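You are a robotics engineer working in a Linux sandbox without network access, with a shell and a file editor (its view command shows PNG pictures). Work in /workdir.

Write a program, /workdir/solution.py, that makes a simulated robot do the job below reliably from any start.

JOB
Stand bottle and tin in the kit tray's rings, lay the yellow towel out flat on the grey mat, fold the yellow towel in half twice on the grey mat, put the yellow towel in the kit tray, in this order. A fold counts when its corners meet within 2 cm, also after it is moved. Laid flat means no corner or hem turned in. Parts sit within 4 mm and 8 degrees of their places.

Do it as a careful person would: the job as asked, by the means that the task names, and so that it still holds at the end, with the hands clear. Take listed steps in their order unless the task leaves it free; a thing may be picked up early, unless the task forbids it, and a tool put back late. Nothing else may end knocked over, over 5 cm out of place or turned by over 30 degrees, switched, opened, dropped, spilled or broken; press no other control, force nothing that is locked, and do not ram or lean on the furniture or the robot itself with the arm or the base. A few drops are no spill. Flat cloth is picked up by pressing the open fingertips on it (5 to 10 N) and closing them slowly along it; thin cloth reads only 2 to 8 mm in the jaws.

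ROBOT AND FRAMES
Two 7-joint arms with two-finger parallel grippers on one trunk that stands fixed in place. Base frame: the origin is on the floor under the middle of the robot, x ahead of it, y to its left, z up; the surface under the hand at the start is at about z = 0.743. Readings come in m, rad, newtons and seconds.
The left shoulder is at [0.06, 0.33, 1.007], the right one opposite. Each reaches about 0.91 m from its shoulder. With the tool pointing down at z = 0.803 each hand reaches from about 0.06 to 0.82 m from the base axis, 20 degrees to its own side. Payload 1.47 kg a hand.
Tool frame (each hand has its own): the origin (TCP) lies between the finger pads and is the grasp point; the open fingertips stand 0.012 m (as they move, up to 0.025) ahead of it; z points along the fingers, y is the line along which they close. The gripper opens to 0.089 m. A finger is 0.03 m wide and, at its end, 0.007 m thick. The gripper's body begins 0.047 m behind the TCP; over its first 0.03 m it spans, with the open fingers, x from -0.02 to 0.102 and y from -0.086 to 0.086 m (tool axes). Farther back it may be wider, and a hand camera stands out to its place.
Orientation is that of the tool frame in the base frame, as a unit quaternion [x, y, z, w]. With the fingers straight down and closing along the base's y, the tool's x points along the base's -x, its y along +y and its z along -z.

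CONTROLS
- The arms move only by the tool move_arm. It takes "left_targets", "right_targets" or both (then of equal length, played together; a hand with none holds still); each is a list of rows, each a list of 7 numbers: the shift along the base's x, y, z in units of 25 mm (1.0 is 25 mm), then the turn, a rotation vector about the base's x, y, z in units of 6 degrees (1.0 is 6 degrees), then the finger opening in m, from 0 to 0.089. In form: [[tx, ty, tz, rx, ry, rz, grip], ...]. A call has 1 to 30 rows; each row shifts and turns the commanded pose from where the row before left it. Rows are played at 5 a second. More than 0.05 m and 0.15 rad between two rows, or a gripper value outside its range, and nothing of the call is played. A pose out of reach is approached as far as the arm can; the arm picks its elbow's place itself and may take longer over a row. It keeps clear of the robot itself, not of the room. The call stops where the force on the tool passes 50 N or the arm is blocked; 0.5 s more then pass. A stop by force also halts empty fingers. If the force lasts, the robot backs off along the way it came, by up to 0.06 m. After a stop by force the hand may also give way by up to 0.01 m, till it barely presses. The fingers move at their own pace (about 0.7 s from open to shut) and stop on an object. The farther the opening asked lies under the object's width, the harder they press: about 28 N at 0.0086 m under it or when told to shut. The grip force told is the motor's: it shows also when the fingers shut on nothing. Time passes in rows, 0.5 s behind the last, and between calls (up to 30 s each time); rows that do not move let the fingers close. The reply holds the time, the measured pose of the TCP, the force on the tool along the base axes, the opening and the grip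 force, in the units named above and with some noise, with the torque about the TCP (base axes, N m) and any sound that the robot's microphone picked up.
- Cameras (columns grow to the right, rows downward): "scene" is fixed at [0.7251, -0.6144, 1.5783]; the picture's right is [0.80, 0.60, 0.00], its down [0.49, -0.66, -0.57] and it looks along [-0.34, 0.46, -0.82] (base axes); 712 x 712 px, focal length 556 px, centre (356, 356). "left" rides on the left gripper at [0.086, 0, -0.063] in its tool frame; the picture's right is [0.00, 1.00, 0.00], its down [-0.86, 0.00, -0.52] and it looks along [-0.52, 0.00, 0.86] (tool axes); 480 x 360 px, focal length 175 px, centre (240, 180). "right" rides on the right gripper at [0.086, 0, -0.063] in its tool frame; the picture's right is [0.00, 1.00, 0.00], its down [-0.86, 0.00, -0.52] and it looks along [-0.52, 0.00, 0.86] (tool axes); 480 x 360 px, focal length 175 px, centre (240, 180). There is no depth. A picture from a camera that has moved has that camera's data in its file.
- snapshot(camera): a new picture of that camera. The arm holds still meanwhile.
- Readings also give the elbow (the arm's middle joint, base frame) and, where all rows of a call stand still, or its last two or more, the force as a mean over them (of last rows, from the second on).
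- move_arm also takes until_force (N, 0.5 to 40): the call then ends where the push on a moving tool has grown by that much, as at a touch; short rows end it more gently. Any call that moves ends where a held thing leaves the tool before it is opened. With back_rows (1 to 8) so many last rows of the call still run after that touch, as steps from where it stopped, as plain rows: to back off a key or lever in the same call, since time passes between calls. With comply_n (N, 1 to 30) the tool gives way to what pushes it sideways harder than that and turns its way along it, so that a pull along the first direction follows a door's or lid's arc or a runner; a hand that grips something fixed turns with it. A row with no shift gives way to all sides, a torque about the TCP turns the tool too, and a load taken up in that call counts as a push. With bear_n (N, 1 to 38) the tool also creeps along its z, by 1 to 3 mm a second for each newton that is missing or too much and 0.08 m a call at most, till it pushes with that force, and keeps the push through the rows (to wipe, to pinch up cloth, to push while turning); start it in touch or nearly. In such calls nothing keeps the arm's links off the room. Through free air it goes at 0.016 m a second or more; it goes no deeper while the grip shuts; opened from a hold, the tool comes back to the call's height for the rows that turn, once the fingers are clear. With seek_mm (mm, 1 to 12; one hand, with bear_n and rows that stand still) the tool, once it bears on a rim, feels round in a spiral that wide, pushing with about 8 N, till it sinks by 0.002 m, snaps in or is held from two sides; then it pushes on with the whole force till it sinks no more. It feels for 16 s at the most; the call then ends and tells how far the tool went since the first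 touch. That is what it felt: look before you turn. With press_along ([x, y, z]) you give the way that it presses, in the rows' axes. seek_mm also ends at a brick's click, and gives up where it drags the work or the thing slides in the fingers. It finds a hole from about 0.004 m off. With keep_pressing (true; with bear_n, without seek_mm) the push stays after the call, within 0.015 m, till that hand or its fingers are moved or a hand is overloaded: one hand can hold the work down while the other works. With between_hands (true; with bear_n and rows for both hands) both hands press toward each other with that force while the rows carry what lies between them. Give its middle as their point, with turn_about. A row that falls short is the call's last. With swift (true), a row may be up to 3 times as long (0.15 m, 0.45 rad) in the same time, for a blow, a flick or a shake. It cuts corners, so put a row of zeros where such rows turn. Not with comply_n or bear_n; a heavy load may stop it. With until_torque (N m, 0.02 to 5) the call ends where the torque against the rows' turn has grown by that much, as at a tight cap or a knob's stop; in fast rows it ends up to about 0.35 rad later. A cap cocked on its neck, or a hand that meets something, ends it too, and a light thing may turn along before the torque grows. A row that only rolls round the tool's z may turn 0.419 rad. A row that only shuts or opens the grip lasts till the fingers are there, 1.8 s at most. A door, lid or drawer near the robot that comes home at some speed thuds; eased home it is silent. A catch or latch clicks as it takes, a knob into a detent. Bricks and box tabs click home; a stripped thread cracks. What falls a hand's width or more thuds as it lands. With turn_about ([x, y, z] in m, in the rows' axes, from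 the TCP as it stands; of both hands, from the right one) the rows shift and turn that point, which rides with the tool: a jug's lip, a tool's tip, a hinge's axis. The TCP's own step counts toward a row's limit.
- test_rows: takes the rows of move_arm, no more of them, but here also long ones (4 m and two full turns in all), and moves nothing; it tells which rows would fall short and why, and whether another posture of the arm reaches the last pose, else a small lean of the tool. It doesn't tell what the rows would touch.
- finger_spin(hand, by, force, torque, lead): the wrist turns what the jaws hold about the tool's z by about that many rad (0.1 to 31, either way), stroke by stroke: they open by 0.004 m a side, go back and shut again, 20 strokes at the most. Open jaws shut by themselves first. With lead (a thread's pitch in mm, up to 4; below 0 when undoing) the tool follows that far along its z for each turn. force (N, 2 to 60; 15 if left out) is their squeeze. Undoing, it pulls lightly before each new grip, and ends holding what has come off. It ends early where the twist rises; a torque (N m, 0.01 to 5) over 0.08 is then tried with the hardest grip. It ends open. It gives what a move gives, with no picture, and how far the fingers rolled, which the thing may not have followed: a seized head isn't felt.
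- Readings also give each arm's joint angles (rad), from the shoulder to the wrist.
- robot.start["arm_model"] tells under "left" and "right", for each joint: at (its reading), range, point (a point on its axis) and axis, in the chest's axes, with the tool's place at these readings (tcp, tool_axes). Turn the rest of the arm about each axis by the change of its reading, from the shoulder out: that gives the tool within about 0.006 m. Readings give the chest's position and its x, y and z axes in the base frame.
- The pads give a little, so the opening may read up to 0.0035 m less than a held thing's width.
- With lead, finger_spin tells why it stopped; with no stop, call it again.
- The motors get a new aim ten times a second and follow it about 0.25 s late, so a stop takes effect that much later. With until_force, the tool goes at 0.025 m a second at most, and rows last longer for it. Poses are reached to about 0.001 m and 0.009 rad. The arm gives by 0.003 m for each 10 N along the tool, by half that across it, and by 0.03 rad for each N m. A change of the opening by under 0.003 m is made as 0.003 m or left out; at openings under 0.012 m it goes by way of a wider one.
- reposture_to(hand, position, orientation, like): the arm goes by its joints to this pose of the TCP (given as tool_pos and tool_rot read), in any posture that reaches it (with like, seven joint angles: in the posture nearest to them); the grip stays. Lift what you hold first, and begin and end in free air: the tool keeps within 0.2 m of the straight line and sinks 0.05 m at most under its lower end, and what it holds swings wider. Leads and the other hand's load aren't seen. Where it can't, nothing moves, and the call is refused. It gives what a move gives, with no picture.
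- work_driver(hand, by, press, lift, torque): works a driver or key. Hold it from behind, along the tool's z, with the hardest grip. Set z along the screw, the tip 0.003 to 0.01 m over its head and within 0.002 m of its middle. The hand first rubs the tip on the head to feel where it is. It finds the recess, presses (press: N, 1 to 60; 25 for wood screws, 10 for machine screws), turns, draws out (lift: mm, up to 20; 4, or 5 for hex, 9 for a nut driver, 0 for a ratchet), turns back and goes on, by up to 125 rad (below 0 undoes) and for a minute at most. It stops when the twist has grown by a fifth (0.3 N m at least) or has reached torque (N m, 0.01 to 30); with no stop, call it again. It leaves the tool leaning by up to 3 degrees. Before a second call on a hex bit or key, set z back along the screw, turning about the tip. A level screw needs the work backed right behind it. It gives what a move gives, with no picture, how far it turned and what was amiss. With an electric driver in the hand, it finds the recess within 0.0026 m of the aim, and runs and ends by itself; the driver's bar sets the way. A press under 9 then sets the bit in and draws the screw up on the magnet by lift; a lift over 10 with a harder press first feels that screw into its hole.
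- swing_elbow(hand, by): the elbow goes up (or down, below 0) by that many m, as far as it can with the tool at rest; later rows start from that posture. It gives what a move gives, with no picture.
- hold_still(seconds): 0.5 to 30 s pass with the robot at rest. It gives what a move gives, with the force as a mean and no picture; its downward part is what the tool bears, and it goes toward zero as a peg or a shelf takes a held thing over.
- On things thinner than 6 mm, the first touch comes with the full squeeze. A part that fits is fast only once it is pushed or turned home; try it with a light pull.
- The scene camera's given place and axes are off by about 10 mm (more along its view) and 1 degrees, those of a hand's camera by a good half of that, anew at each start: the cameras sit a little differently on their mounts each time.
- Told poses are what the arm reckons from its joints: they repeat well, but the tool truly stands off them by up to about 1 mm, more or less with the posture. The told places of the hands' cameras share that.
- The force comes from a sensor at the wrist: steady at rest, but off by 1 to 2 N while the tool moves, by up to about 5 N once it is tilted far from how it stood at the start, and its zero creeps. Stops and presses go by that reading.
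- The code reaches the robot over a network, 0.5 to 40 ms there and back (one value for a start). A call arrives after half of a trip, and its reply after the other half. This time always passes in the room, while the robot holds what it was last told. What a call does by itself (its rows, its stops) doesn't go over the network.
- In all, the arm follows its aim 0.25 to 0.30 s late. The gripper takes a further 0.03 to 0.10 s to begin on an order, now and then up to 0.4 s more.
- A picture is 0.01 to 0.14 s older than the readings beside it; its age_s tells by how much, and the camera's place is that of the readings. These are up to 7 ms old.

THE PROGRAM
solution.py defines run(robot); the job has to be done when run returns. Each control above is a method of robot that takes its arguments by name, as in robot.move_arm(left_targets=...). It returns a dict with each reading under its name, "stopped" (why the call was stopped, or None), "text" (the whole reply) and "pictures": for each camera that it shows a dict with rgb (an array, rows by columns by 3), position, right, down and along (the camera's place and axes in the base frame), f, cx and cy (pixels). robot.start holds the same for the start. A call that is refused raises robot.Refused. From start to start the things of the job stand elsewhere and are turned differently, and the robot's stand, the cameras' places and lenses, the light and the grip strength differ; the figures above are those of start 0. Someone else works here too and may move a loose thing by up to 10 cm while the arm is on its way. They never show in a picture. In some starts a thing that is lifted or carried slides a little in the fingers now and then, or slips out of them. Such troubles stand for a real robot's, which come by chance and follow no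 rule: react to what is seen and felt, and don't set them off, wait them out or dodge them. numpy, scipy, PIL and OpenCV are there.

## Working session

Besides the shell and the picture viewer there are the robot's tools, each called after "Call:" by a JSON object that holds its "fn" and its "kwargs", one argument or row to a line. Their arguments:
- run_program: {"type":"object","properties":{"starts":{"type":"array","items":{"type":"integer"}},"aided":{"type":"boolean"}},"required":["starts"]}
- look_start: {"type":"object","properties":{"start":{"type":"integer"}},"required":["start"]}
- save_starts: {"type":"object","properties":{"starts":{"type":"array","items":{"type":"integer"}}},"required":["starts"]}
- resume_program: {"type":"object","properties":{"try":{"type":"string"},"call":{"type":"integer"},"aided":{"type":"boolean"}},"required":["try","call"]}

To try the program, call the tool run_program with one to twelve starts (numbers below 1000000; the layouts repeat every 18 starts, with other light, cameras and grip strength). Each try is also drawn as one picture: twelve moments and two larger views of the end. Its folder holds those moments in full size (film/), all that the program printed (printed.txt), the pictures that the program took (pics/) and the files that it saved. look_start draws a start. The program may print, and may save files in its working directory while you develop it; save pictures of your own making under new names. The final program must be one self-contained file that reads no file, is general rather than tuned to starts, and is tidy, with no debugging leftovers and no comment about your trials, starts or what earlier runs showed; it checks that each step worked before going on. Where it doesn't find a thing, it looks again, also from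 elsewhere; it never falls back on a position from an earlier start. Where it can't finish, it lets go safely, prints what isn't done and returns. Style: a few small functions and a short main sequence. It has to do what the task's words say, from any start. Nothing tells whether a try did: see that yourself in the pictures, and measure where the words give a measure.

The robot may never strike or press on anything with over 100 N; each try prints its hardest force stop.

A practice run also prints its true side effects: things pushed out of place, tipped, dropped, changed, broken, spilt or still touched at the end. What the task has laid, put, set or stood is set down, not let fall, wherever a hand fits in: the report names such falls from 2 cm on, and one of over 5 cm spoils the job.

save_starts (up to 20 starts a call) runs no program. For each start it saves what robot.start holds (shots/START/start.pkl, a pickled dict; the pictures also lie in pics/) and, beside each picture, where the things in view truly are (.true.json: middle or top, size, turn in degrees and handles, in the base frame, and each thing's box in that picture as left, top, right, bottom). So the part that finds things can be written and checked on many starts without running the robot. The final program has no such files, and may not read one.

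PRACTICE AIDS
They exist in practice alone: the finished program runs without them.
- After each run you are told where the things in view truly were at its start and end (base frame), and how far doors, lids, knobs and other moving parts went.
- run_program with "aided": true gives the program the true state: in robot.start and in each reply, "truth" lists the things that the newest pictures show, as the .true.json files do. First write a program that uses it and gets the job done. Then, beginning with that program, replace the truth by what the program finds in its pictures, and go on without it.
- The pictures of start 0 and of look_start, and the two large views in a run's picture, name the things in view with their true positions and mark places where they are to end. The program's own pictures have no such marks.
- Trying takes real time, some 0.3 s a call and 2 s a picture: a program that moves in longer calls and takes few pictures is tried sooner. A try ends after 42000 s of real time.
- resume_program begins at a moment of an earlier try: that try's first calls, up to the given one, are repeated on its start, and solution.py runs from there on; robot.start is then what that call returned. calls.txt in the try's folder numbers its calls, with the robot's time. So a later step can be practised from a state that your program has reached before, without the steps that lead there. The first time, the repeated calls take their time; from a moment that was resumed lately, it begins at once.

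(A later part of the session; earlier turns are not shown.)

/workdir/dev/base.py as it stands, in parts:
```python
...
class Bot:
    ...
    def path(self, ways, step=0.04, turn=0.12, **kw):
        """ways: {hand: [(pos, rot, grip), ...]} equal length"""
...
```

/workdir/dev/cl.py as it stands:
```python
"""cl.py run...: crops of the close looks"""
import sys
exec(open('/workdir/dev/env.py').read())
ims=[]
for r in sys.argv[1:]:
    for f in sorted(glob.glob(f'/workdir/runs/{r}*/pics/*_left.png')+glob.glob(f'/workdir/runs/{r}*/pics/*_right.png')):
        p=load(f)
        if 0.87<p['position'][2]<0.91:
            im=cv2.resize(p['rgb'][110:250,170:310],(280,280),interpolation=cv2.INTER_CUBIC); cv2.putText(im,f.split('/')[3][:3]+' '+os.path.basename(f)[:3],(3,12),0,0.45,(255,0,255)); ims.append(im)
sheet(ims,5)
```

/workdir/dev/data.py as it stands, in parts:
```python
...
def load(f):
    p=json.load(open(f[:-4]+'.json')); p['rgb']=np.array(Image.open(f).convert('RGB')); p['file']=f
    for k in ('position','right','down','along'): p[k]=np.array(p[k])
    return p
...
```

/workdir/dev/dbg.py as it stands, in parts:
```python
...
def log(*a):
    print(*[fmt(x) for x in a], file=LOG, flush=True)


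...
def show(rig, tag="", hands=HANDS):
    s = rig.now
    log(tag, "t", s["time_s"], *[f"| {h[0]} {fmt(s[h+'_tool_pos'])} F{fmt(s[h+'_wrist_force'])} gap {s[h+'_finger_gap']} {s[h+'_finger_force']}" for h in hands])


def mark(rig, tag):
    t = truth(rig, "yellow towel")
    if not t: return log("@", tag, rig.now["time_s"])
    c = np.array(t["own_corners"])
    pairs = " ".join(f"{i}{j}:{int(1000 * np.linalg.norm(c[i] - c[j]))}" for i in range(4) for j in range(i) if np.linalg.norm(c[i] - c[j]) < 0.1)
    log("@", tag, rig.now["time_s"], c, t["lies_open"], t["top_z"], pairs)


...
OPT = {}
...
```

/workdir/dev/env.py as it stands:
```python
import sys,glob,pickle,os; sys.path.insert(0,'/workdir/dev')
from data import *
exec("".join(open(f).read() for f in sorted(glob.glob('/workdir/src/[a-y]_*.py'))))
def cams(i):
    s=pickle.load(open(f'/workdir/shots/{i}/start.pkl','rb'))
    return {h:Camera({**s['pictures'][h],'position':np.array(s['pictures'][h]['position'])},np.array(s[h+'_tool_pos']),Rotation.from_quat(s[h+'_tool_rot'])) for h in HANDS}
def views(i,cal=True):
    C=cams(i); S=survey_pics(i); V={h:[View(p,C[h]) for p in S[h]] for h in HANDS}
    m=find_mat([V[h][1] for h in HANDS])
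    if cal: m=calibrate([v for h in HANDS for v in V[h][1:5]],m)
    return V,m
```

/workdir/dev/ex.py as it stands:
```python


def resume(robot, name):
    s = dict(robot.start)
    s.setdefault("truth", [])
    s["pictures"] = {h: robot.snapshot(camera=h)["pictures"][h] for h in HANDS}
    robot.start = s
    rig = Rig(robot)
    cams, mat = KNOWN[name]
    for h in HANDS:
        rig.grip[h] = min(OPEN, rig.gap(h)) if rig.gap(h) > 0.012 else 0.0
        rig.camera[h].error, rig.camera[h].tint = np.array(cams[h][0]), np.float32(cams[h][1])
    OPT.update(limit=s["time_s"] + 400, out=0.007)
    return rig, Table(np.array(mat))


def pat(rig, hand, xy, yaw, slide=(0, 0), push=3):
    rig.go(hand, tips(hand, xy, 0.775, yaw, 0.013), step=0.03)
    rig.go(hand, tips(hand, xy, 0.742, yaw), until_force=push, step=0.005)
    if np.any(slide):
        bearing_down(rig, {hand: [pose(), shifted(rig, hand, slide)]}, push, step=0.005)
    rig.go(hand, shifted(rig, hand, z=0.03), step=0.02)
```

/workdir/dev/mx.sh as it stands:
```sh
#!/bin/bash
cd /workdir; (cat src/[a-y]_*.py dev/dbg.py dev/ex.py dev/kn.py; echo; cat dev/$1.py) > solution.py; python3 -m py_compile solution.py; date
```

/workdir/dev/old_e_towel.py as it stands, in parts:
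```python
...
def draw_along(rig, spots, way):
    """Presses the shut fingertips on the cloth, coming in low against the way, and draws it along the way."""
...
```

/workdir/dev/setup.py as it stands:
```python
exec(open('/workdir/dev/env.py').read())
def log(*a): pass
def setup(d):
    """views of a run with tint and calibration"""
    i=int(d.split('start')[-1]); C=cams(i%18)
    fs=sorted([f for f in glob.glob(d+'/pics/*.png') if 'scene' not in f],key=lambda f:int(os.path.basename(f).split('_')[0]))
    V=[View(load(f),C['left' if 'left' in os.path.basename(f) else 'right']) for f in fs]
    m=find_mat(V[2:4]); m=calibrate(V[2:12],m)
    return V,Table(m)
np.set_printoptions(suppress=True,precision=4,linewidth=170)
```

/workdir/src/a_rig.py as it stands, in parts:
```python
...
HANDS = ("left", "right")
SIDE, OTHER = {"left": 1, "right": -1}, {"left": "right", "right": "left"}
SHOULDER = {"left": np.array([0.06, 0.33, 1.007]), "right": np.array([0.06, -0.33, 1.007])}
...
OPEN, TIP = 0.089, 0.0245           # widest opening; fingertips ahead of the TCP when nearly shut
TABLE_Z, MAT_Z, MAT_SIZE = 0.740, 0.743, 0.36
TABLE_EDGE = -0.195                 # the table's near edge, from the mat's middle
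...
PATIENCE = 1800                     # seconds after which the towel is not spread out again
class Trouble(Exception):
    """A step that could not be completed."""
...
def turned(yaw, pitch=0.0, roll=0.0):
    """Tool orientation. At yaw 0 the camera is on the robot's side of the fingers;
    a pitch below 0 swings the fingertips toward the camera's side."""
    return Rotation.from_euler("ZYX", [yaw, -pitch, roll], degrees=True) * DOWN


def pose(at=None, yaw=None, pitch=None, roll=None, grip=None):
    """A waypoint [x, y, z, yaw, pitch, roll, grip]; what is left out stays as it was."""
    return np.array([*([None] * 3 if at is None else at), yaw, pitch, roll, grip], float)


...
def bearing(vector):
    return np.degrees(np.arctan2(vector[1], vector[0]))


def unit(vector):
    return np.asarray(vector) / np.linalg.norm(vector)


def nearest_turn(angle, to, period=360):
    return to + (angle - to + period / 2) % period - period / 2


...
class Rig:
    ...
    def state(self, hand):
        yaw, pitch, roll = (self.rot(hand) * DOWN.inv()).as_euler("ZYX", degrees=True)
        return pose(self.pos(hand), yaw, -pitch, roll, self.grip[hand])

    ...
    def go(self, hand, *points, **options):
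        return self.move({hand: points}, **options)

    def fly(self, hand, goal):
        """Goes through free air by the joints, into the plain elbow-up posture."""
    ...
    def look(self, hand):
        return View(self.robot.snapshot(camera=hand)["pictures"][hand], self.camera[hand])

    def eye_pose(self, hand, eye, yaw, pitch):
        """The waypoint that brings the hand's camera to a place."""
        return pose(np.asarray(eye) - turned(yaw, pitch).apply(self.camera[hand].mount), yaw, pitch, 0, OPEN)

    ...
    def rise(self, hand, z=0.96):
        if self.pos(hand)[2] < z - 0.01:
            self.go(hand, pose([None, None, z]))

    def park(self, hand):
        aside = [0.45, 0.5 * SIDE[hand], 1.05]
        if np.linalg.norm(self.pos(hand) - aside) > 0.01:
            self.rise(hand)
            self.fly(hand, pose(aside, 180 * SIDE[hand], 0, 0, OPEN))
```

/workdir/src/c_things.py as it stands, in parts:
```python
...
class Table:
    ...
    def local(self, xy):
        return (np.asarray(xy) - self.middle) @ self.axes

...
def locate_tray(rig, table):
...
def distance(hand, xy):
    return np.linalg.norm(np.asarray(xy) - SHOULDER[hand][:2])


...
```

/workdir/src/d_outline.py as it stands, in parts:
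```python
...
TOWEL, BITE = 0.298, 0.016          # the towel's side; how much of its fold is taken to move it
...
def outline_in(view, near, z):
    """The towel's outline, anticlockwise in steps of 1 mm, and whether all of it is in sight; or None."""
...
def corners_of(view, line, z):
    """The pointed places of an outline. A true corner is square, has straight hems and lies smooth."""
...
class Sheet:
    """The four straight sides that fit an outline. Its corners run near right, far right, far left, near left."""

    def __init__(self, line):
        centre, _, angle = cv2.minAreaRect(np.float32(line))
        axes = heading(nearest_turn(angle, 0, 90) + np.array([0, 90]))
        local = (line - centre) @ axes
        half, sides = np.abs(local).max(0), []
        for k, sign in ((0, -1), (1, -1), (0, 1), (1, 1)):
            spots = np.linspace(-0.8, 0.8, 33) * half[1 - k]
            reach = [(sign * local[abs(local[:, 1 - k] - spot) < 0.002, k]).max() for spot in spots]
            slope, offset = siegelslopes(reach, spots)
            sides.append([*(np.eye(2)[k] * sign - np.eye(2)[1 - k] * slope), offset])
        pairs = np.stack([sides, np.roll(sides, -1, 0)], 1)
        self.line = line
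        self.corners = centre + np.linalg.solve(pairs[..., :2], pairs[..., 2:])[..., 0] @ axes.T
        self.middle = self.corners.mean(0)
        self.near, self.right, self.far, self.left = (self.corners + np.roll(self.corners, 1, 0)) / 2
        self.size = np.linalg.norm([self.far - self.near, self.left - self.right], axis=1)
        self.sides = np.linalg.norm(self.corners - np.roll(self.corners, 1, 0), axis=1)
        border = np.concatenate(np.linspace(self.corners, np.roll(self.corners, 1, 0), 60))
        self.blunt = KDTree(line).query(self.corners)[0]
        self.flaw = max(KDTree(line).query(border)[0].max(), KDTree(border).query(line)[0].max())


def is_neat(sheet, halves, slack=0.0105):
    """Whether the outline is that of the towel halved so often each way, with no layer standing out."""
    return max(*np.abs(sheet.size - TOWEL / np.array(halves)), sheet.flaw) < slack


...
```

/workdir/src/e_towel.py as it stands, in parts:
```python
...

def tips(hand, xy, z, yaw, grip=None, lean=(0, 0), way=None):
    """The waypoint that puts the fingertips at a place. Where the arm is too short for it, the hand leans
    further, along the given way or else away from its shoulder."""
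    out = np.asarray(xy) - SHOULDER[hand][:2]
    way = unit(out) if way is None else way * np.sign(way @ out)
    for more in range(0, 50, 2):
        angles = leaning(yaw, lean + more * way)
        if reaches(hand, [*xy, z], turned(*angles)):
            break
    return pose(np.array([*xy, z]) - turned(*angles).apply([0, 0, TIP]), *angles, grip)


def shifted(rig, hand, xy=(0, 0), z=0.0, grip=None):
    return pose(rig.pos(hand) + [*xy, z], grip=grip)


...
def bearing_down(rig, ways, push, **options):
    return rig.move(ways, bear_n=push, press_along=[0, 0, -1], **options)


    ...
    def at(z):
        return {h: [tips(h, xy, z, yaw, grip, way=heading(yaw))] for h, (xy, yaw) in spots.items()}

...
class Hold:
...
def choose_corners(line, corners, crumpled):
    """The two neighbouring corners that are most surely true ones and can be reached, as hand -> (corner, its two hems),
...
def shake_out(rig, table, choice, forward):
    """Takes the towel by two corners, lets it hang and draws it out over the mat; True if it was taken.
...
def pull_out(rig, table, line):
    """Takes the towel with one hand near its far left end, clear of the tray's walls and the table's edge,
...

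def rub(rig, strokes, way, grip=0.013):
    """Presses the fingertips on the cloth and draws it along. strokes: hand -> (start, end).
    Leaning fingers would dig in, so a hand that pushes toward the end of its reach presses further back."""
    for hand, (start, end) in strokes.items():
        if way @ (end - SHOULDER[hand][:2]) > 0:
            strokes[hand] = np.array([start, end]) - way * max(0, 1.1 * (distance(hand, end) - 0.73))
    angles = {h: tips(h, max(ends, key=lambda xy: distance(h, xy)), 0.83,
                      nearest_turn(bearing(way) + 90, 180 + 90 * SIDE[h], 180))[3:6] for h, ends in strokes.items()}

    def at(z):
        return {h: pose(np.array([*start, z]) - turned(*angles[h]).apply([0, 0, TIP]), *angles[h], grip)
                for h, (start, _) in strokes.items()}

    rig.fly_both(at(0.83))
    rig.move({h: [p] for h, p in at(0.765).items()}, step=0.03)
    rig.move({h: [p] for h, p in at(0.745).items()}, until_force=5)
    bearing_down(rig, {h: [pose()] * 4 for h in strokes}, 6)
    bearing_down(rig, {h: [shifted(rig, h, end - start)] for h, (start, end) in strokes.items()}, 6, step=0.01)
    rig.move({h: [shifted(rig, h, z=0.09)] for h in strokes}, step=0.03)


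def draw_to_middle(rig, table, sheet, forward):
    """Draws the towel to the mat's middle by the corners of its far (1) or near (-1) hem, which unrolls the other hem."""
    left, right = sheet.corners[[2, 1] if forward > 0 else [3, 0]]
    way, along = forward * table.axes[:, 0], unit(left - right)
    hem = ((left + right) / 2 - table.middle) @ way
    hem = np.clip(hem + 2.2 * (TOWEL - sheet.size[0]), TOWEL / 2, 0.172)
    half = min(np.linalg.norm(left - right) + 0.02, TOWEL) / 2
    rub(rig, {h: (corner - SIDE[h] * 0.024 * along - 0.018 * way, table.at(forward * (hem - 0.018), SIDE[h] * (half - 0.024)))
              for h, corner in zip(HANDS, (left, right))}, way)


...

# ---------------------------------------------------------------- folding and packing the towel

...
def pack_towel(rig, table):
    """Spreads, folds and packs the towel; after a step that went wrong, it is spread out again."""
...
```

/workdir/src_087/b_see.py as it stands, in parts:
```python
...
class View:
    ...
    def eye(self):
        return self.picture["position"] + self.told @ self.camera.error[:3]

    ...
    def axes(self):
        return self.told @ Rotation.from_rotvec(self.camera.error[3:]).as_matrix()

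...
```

```bash
cd /workdir; cat > dev/lines.py <<'EOF'
"""lines.py run starts: adds the outlines of a run to /workdir/dev/lines.pkl"""
import sys
exec(open('/workdir/dev/setup.py').read())
P='/workdir/dev/lines.pkl'
L=pickle.load(open(P if os.path.exists(P) else '/tmp/lines.pkl','rb'))
for s in sys.argv[2].split(','):
    V,T=setup(f'/workdir/runs/{sys.argv[1]}_start{s}')
    for v in V[12:]:
        if not(v.eye[2]>1.03 and abs(v.axes[2,2]+np.cos(np.radians(16.2)))<0.01): continue
        line,whole=outline_in(v,v.eye[:2],MAT_Z+.001)
        if line is not None and whole: L.append((int(s),os.path.basename(v.picture['file'])[:3],line))
pickle.dump(L,open(P,'wb'))
EOF
python3 dev/lines.py 089 36,37,39,40,42,43,44,45,48,49,53; cat > /tmp/t.py <<'EOF'
exec(open('/workdir/dev/setup.py').read())
L=pickle.load(open('/workdir/dev/lines.pkl','rb')); out=[]
for s,n,line in L:
    S=Sheet(line)
    if S.sides.min()<0.283 or S.flaw>0.025: continue
    d=(S.corners-S.middle); d/=np.linalg.norm(d,axis=1)[:,None]
    reach=line@d.T; w=(reach>reach.max(0)-0.005).sum(0)
    out.append(f"{s}/{n} {(S.blunt*1e3).round().astype(int)} {w} f{S.flaw*1e3:.0f} s{S.sides.min()*1e3:.0f}")
for i in range(0,len(out),2): print("  |  ".join(o.ljust(50) for o in out[i:i+2]))
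EOF
python3 /tmp/t.py
```

```text
18/298 [3 4 3 0] [20 18 19 19] f4 s295              |  20/231 [ 2  5 11  0] [19 18 21 20] f11 s296       
20/279 [6 2 1 4] [21 19 19 21] f6 s294              |  20/380 [5 2 3 5] [22 19 18 19] f5 s295            
20/553 [3 4 5 1] [21 18 21 18] f5 s295              |  21/295 [4 6 4 1] [21 18 21 19] f6 s290            
21/505 [7 3 2 3] [19 20 19 20] f7 s290              |  23/345 [2 5 5 2] [20 20 22 18] f5 s288            
23/390 [4 2 2 4] [20 20 20 21] f4 s295              |  24/278 [ 3  7 10  4] [20 23 31 20] f10 s295       
24/371 [ 3 11  5  1] [20 22 20 19] f11 s295         |  24/461 [1 4 4 1] [21 20 20 20] f13 s288           
24/552 [3 7 4 1] [19 22 20 19] f7 s296              |  27/398 [3 3 4 2] [18 20 19 19] f4 s297            
28/238 [3 6 6 1] [19 19 19 19] f6 s295              |  28/428 [ 5  0  1 11] [19 18 19 34] f11 s294       
28/473 [2 3 4 8] [21 19 20 27] f8 s296              |  29/232 [3 5 2 1] [21 20 19 19] f5 s295            
31/390 [ 8 11  3  4] [24 36 22 19] f11 s292         |  31/433 [ 1 15  6  3] [20 31 21 20] f15 s295       
31/525 [2 9 4 3] [21 34 20 21] f9 s296              |  33/296 [3 6 5 0] [18 20 20 18] f6 s291            
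34/334 [3 4 5 2] [21 19 20 20] f5 s293              |  34/433 [3 4 1 4] [19 20 19 19] f4 s295            
35/322 [ 3  3 16  1] [21 19 42 18] f16 s293         |  35/372 [ 4  2 11  5] [22 18 39 21] f11 s297       
35/417 [3 6 3 2] [20 17 22 20] f6 s292              |  35/521 [2 1 2 3] [23 18 20 23] f7 s286            
35/566 [3 5 5 1] [18 18 20 20] f9 s293              |  35/614 [5 0 2 7] [22 19 19 21] f7 s293            
36/229 [3 6 6 1] [21 18 21 20] f6 s295              |  36/385 [2 1 6 3] [20 16 23 19] f14 s283           
36/433 [4 0 3 7] [22 18 20 21] f7 s297              |  36/576 [ 4  1  5 14] [25 18 21 20] f14 s287       
37/334 [ 2 13 10  1] [21 34 22 20] f13 s290         |  37/351 [ 3 16 10  2] [23 23 24 20] f16 s293       
37/368 [ 4 14 11  2] [23 22 23 18] f14 s291         |  37/385 [3 5 7 3] [22 21 20 20] f7 s294            
39/234 [4 4 7 1] [22 26 20 19] f7 s287              |  39/375 [2 3 7 4] [20 19 19 20] f7 s298            
40/312 [2 2 5 2] [19 20 21 20] f6 s284              |  40/361 [4 3 3 4] [20 19 21 21] f4 s295            
40/559 [9 3 1 8] [20 20 22 28] f9 s293              |  40/575 [7 2 0 4] [20 20 20 22] f7 s292            
42/272 [4 7 5 1] [22 22 18 19] f7 s295              |  43/231 [3 9 3 2] [21 21 20 20] f9 s298            
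43/248 [ 5 10  3  1] [22 22 21 20] f10 s295         |  43/265 [ 4 10  1  1] [21 21 17 19] f10 s294       
43/282 [3 3 5 3] [23 24 20 20] f7 s287              |  43/384 [3 5 5 3] [21 18 19 20] f5 s290            
43/486 [10  1  4  2] [25 19 21 20] f12 s286         |  43/530 [6 4 2 2] [22 21 21 20] f6 s284            
43/577 [6 0 1 5] [20 20 19 20] f16 s286             |  44/278 [3 6 2 8] [22 21 22 29] f8 s291            
44/295 [ 3  7  7 14] [21 18 21 38] f14 s290         |  44/312 [ 3  7  6 14] [22 20 19 38] f14 s291       
44/329 [ 1  6  4 12] [21 20 19 37] f12 s292         |  44/346 [ 3  4  6 13] [20 18 22 37] f13 s296       
44/547 [ 7  2  2 14] [21 19 20 19] f14 s286         |  45/301 [5 4 3 3] [20 20 20 20] f5 s296            
48/292 [4 5 4 4] [21 23 21 20] f6 s293              |  49/321 [1 3 3 0] [20 17 20 20] f4 s294            
53/230 [4 5 3 2] [21 19 19 18] f5 s297              |  53/335 [7 1 3 4] [20 19 19 20] f7 s294            
```

```bash
cd /workdir; python3 - <<'EOF'
p='src/e_towel.py'; s=open(p).read()
def sub(a,b,new):
    global s
    i=s.index(a); j=s.index(b,i)
    s=s[:i]+new+s[j:]
sub('def rub(','    angles = {h','''def rub(rig, strokes, way, grip=0.013):
    """Presses the fingertips on the cloth and draws it along. strokes: hand -> (start, end).
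    Leaning fingers would dig in, so a hand that pushes toward the end of its reach presses further back."""
    for hand, (start, end) in strokes.items():
        if way @ (end - SHOULDER[hand][:2]) > 0:
            strokes[hand] = np.array([start, end]) - way * max(0, 1.15 * (distance(hand, end) - UPRIGHT))
''')
sub('def draw_to_middle(','# ---------------------------------------------------------------- folding and','''def draw_along(rig, table, sheet, forward, hem):
    """Draws the towel by the corners of its far (1) or near (-1) hem till that is so far from the mat's middle.
    This unrolls the other hem."""
    left, right = sheet.corners[[2, 1] if forward > 0 else [3, 0]]
    way, along = forward * table.axes[:, 0], unit(left - right)
    half = min(np.linalg.norm(left - right) + 0.02, TOWEL) / 2
    rub(rig, {h: (corner - SIDE[h] * 0.024 * along - 0.018 * way, table.at(forward * (hem - 0.018), SIDE[h] * (half - 0.024)))
              for h, corner in zip(HANDS, (left, right))}, way)


def brush_corner(rig, sheet, k):
    """Sweeps outward just above a corner, which turns back a tip that is folded over."""
    hand, out = "left" if k > 1 else "right", unit(sheet.corners[k] - sheet.middle)
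    start, yaw = sheet.corners[k] - 0.045 * out, nearest_turn(bearing(out) + 90, 180 * SIDE[hand], 180)
    angles = tips(hand, sheet.corners[k], 0.80, yaw)[3:6]
    rig.park(OTHER[hand])
    rig.fly(hand, tips_at(start, 0.80, angles, 0))
    rig.go(hand, tips_at(start, 0.76, angles), step=0.02)
    rig.go(hand, tips_at(start, 0.74, angles), until_force=2, step=0.004)
    rig.go(hand, shifted(rig, hand, z=0.003))
    rig.go(hand, shifted(rig, hand, 0.045 * out), until_force=5, step=0.005)
    rig.rise(hand, 0.83)


def unroll_corner(rig, sheet, k):
    """Draws the towel away from a corner whose tip is folded under, pressing just inside that tip."""
    way = unit(sheet.middle - sheet.corners[k])
    starts = sheet.corners[k] + 0.022 * way, sheet.corners[k - 2] - 0.04 * way
    rub(rig, {h: (start, start + 0.03 * way) for h, start in zip(HANDS[::1 if k > 1 else -1], starts)}, way, 0)


def touch_up(rig, table, sheet, turn):
    """Draws the open towel back onto the mat, or else works on its bluntest corner."""
    if not lies_on_mat(table, sheet):
        log("CENTRE")
        draw_along(rig, table, sheet, 1 if table.local(sheet.middle)[0] < 0 else -1, TOWEL / 2)
    else:
        log("CORNER", turn)
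        (unroll_corner if turn % 2 else brush_corner)(rig, sheet, sheet.blunt.argmax())


def lies_on_mat(table, sheet):
    return np.abs(table.local(sheet.corners)).max() < MAT_SIZE / 2 + 0.002


def spread(rig, table, near, crumpled):
    """Shakes the towel out and strokes it till it lies flat on the mat; gives its sides."""
    shaken, misses, touches = False, 0, 0
    while rig.now["time_s"] < PATIENCE:
        view, line = see_towel(rig, table, near)
        mark(rig, "seen")
        sheet, near = Sheet(line), table.middle
        log("flat?", sheet.sides, sheet.flaw, (sheet.blunt * 1000).astype(int), table.local(sheet.middle), bearing(sheet.far - sheet.near))
        square = sheet.sides.min() > TOWEL - 0.009 and sheet.flaw < 0.02
        placed = lies_on_mat(table, sheet) and sheet.blunt.max() < 0.03
        if square and placed and sheet.flaw < 0.012:
            return sheet
        reached = crumpled > 0 or distance("left", table.at(0.13, 0.125)) < UPRIGHT
        if shaken and reached and sheet.size[0] > 0.235 and sheet.size[1] > 0.26 and sheet.flaw < 0.03:
            log("STROKE")
            draw_along(rig, table, sheet, -crumpled, 0.17)
            shaken = False
        elif square and not placed and touches < 5:
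            touch_up(rig, table, sheet, touches)
            touches += 1
        else:
            choice, forward = choose_corners(line, corners_of(view, line, MAT_Z), crumpled)
            if choice is None or misses == 2 or table.local(line)[:, 1].min() < -0.23 or is_neat(sheet, (2, 2), 0.025):
                log("PULL")
                pull_out(rig, table, line)
                shaken, misses, crumpled = False, 0, 1
            else:
                log("SHAKE", [choice[h][0] for h in HANDS], forward)
                shaken, crumpled = shake_out(rig, table, choice, forward), forward
                misses, touches = 0 if shaken else misses + 1, 0
    raise Trouble("the towel could not be laid flat and folded in time")


''')
s=s.replace('''        return {h: pose(np.array([*start, z]) - turned(*angles[h]).apply([0, 0, TIP]), *angles[h], grip)
                for h, (start, _) in strokes.items()}''','''        return {h: tips_at(start, z, angles[h], grip) for h, (start, _) in strokes.items()}''')
s=s.replace('''def tips(hand,''','''def tips_at(xy, z, angles, grip=None):
    return pose(np.array([*xy, z]) - turned(*angles).apply([0, 0, TIP]), *angles, grip)


def tips(hand,''').replace("    return pose(np.array([*xy, z]) - turned(*angles).apply([0, 0, TIP]), *angles, grip)\n\n\ndef shifted","    return tips_at(xy, z, angles, grip)\n\n\ndef shifted")
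open(p,'w').write(s)
p='src/d_outline.py'; s=open(p).read()
s=s.replace('''        self.blunt = KDTree(line).query(self.corners)[0]
''','''        reach = line @ np.transpose([unit(corner - self.middle) for corner in self.corners])
        self.blunt = 0.001 * np.sum(reach > reach.max(0) - 0.005, 0)
''').replace('''Its corners run near right, far right, far left, near left."""''','''Its corners run near right, far right, far left, near left.
    blunt: the length of outline within the last 5 mm of each corner. flaw: how far the outline strays from the sides."""''')
s=s.replace('slack=0.0105','slack=0.01').replace("np.abs(sheet.size - TOWEL / np.array(halves))","np.abs(sheet.sides - TOWEL / np.tile(halves[::-1], 2))")
open(p,'w').write(s)
p='src/a_rig.py'; s=open(p).read()
s=s.replace("TABLE_Z, MAT_Z, MAT_SIZE","UPRIGHT = 0.71                      # how far from its shoulder a hand reaches the table without leaning\nTABLE_Z, MAT_Z, MAT_SIZE",1)
open(p,'w').write(s)
EOF
cat > dev/r4.py <<'EOF'
def run(robot):
    rig, table = resume(robot, NAME)
    OPT["limit"] += 100
    locate_tray(rig, table)
    global see_towel
    plain = see_towel
    def first(rig, table, near, *a):
        global see_towel
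        see_towel = plain
        return plain(rig, table, table.middle, *a)
    see_towel = first
    try: pack_towel(rig, table)
    except Trouble as t: log("TROUBLE", t)
NAME = "089_start44"
EOF
dev/mx.sh r4
```

```text
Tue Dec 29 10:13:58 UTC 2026
```

Call:
{"fn": "resume_program", "kwargs": {
  "try": "089_start44",
  "call": 267,
  "aided": true
}}

```text
start 44: the program ran to its end; ended at 506 s after 91 calls; force stops 0; side effects: none; picture: runs/092_start44/film.png
truly, at the start (base frame, m): polish bottle middle [0.78, 0.053, 0.801], turned -105.0 degrees; wax tin middle [0.73, 0.181, 0.76], turned 85.0 degrees; yellow towel middle [0.362, 0.205, 0.757], its own corners [[0.356, 0.321, 0.744], [0.374, 0.238, 0.741], [0.232, 0.171, 0.74], [0.422, 0.088, 0.746]], 30% lying open; grey mat top [0.445, -0.045, 0.743], turned -90.0 degrees; kit tray top [0.398, -0.363, 0.744], turned -90.0 degrees; kit tray middle [0.431, -0.363, 0.757], turned -90.0 degrees
truly, at the end (base frame, m): polish bottle middle [0.541, -0.402, 0.805], turned -103.0 degrees; wax tin middle [0.541, -0.304, 0.764], turned 85.0 degrees; yellow towel middle [0.394, -0.356, 0.748], its own corners [[0.323, -0.285, 0.75], [0.336, -0.29, 0.761], [0.321, -0.293, 0.745], [0.324, -0.287, 0.745]], 27% lying open; grey mat top [0.445, -0.045, 0.743], turned -90.0 degrees; kit tray top [0.395, -0.36, 0.744], turned -89.0 degrees; kit tray middle [0.428, -0.36, 0.757], turned -89.0 degrees
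```

```bash
cd /workdir; cat runs/092_start44/log.txt | cut -c1-200
```

```text
tray [.3971 -.3618 .] [[.395 -.36 .744] -89.0]
@ seen 384.4 [[.607 .091 .744] [.336 .077 .752] [.328 -.208 .744] [.624 -.206 .744]] .98 .76 
flat? [.2984 .301 .301 .29] .0134 [20 18 21 38] [.0265 -.0142] .1456
CORNER 0
@ seen 396.5 [[.607 .091 .744] [.33 .083 .754] [.328 -.208 .744] [.624 -.206 .744]] .98 .76 
flat? [.2988 .3011 .2999 .2906] .0086 [20 17 21 25] [.0264 -.0145] .0669
===== fold_across
pinch [[left .0031] [right .0024]]
gaps .0024 .0024
gaps .0024 .0024
@ RESULT 434.0 [[.34 .103 .745] [.347 .098 .758] [.339 -.193 .745] [.341 -.194 .744]] .51 .758 10:15 32:2
neat? [.3002 .1487 .296 .15] .0065 True
===== fold_along
short .0115
short .0002
pinch .0053 .0053
gaps .0048 .0024
gaps .0043 .0024
@ RESULT 482.4 [[.343 -.011 .75] [.353 -.016 .761] [.343 -.019 .744] [.346 -.013 .744]] .26 .763 10:15 20:10 21:19 30:6 31:18 32:6
neat? [.1524 .1496 .1542 .1493] .005 True
===== drag_to_tray
tray [.3961 -.3611 .] [[.395 -.36 .744] -89.0]
nip .0055 [.4124 -.1409 .7713]
@ RESULT 505.7 [[.323 -.285 .75] [.336 -.29 .761] [.321 -.293 .745] [.324 -.287 .745]] .27 .761 10:17 20:9 21:22 30:5 31:20 32:6
neat? [.1523 .151 .1557 .1511] .0035 True
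```

```bash
cd /workdir; cat > dev/r5.py <<'EOF'
def close_look(rig, hand, corner):
    rig.go(hand, rig.eye_pose(hand, [*corner, 0.89], rig.state(hand)[3], -31)); rig.look(hand)

def unbend(rig, sheet, k, hinge, opening, shut, push):
    hand, out = "left" if k > 1 else "right", unit(sheet.corners[k] - sheet.middle)
    yaw = nearest_turn(bearing(out) + 90, 180 * SIDE[hand], 180)
    angles = tips(hand, hinge, 0.80, yaw)[3:6]
    start = hinge - 0.035 * out
    rig.fly(hand, tips_at(start, 0.80, angles, opening))
    rig.go(hand, tips_at(start, 0.76, angles), step=0.02)
    rig.go(hand, tips_at(start, 0.74, angles), until_force=2, step=0.004)
    rig.go(hand, shifted(rig, hand, z=0.003))
    rig.go(hand, shifted(rig, hand, hinge - start), until_force=5, step=0.005)
    bearing_down(rig, {hand: [pose()] * 4}, push); show(rig, "pressed", [hand]); mark(rig, "pressed")
    bearing_down(rig, {hand: [pose(grip=shut), pose(), pose()]}, push); show(rig, "shut", [hand]); mark(rig, "shut")
    rig.rise(hand, 0.83)

def run(robot):
    rig, table = resume(robot, "089_start44")
    sheet = Sheet(see_towel(rig, table, table.middle)[1]); mark(rig, "seen")
    k = sheet.blunt.argmax()
    out = unit(sheet.corners[k] - sheet.middle); reach = sheet.line @ out
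    hinge = sheet.line[reach > reach.max() - 0.005].mean(0); log("hinge", hinge, sheet.corners[k])
    for args in ((0.0165, 0.0125, 5), (0.019, 0.0125, 5)):
        unbend(rig, sheet, k, hinge, *args); mark(rig, "after")
        close_look(rig, "left", sheet.corners[k])
        s = Sheet(see_towel(rig, table, table.middle)[1]); log(s.blunt, s.sides)
EOF
dev/mx.sh r5
```

```text
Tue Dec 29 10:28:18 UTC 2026
```

Call:
{"fn": "resume_program", "kwargs": {
  "try": "089_start44",
  "call": 267,
  "aided": true
}}

```text
start 44: the program ran to its end; ended at 408 s after 40 calls; force stops 0; side effects: none; picture: runs/093_start44/film.png
truly, at the start (base frame, m): polish bottle middle [0.78, 0.053, 0.801], turned -105.0 degrees; wax tin middle [0.73, 0.181, 0.76], turned 85.0 degrees; yellow towel middle [0.362, 0.205, 0.757], its own corners [[0.356, 0.321, 0.744], [0.374, 0.238, 0.741], [0.232, 0.171, 0.74], [0.422, 0.088, 0.746]], 30% lying open; grey mat top [0.445, -0.045, 0.743], turned -90.0 degrees; kit tray top [0.398, -0.363, 0.744], turned -90.0 degrees; kit tray middle [0.431, -0.363, 0.757], turned -90.0 degrees
truly, at the end (base frame, m): polish bottle middle [0.541, -0.402, 0.805], turned -103.0 degrees; wax tin middle [0.541, -0.304, 0.764], turned 85.0 degrees; yellow towel middle [0.473, -0.059, 0.745], its own corners [[0.607, 0.091, 0.744], [0.329, 0.084, 0.753], [0.328, -0.208, 0.744], [0.624, -0.206, 0.744]], 98% lying open; grey mat top [0.445, -0.045, 0.743], turned -90.0 degrees; kit tray top [0.395, -0.36, 0.744], turned -89.0 degrees; kit tray middle [0.428, -0.36, 0.757], turned -89.0 degrees
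```

```bash
cd /workdir; cat runs/093_start44/log.txt | cut -c1-200; python3 dev/cl.py 093
```

```text
@ seen 373.7 [[.607 .091 .744] [.336 .077 .752] [.328 -.208 .744] [.624 -.206 .744]] .98 .76 
hinge [.3326 .0797] [.3214 .0891]
pressed t 383.4 | l [.3325 .079 .7699] F[-.5 . 4.7] gap 0.0168 0.1
@ pressed 383.4 [[.607 .091 .744] [.325 .086 .743] [.328 -.208 .744] [.624 -.206 .744]] .98 .76 
shut t 385.0 | l [.3334 .0778 .77] F[.3 -2.2 5.2] gap 0.0103 0.6
@ shut 385.0 [[.607 .091 .744] [.328 .083 .743] [.328 -.208 .744] [.624 -.206 .744]] .98 .76 
@ after 386.4 [[.607 .091 .744] [.329 .084 .752] [.328 -.208 .744] [.624 -.206 .744]] .98 .76 
[.02 .018 .021 .021] [.2989 .3007 .3008 .2908]
pressed t 400.8 | l [.3334 .0789 .7696] F[-.1 -.8 5.7] gap 0.0185 0.1
@ pressed 400.8 [[.607 .091 .744] [.329 .084 .753] [.328 -.208 .744] [.624 -.206 .744]] .98 .76 
shut t 402.2 | l [.3343 .078 .7701] F[.1 -1.7 5.7] gap 0.0125 0.4
@ shut 402.2 [[.607 .091 .744] [.331 .083 .755] [.328 -.208 .744] [.624 -.206 .744]] .98 .76 
@ after 403.1 [[.607 .091 .744] [.329 .084 .753] [.328 -.208 .744] [.624 -.206 .744]] .98 .76 
[.02 .018 .021 .022] [.2986 .3013 .3008 .2904]
```

```bash
cd /workdir && ls && ls src dev && wc -l src/*
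```

```text
__pycache__
dev
pics
runs
shots
sol_073.py
sol_088.py
solution.py
src
src_071
src_073
src_087
start0
dev:
base.py
both.py
cl.py
data.py
dbg.py
e1.py
e10.py
e11.py
e2.py
e3.py
e4.py
e5.py
e6.py
e7.py
e8.py
e9.py
env.py
ex.py
f2.py
final.py
flaws.py
kn.py
known.py
last.py
last.sh
lg.sh
lines.pkl
lines.py
looks.py
m1.py
m2.py
m3.py
m4.py
mk.sh
mock.py
mx.sh
nip.py
obs.py
old_e_towel.py
p1.py
p2.py
p3.py
p4.py
plan.py
r1.py
r2.py
r3.py
r4.py
r5.py
ring.py
rl.sh
s1.py
seen.py
setup.py
sheet.py
sl.sh
src_0628
t_mock.py
t_things.py
x1.py
x10.py
x11.py
x12.py
x13.py
x14.py
x15.py
x16.py
x17.py
x18.py
x19.py
x2.py
x20.py
x21.py
x22.py
x3.py
x4.py
x5.py
x6.py
x7.py
x8.py
x9.py
xa.py
y1.py
y2.py
y3.py
y4.py
y5.py
y6.py
zoom.py

src:
a_rig.py
b_see.py
c_things.py
d_outline.py
e_towel.py
  172 src/a_rig.py
  265 src/b_see.py
  271 src/c_things.py
   89 src/d_outline.py
  443 src/e_towel.py
 1240 total
```

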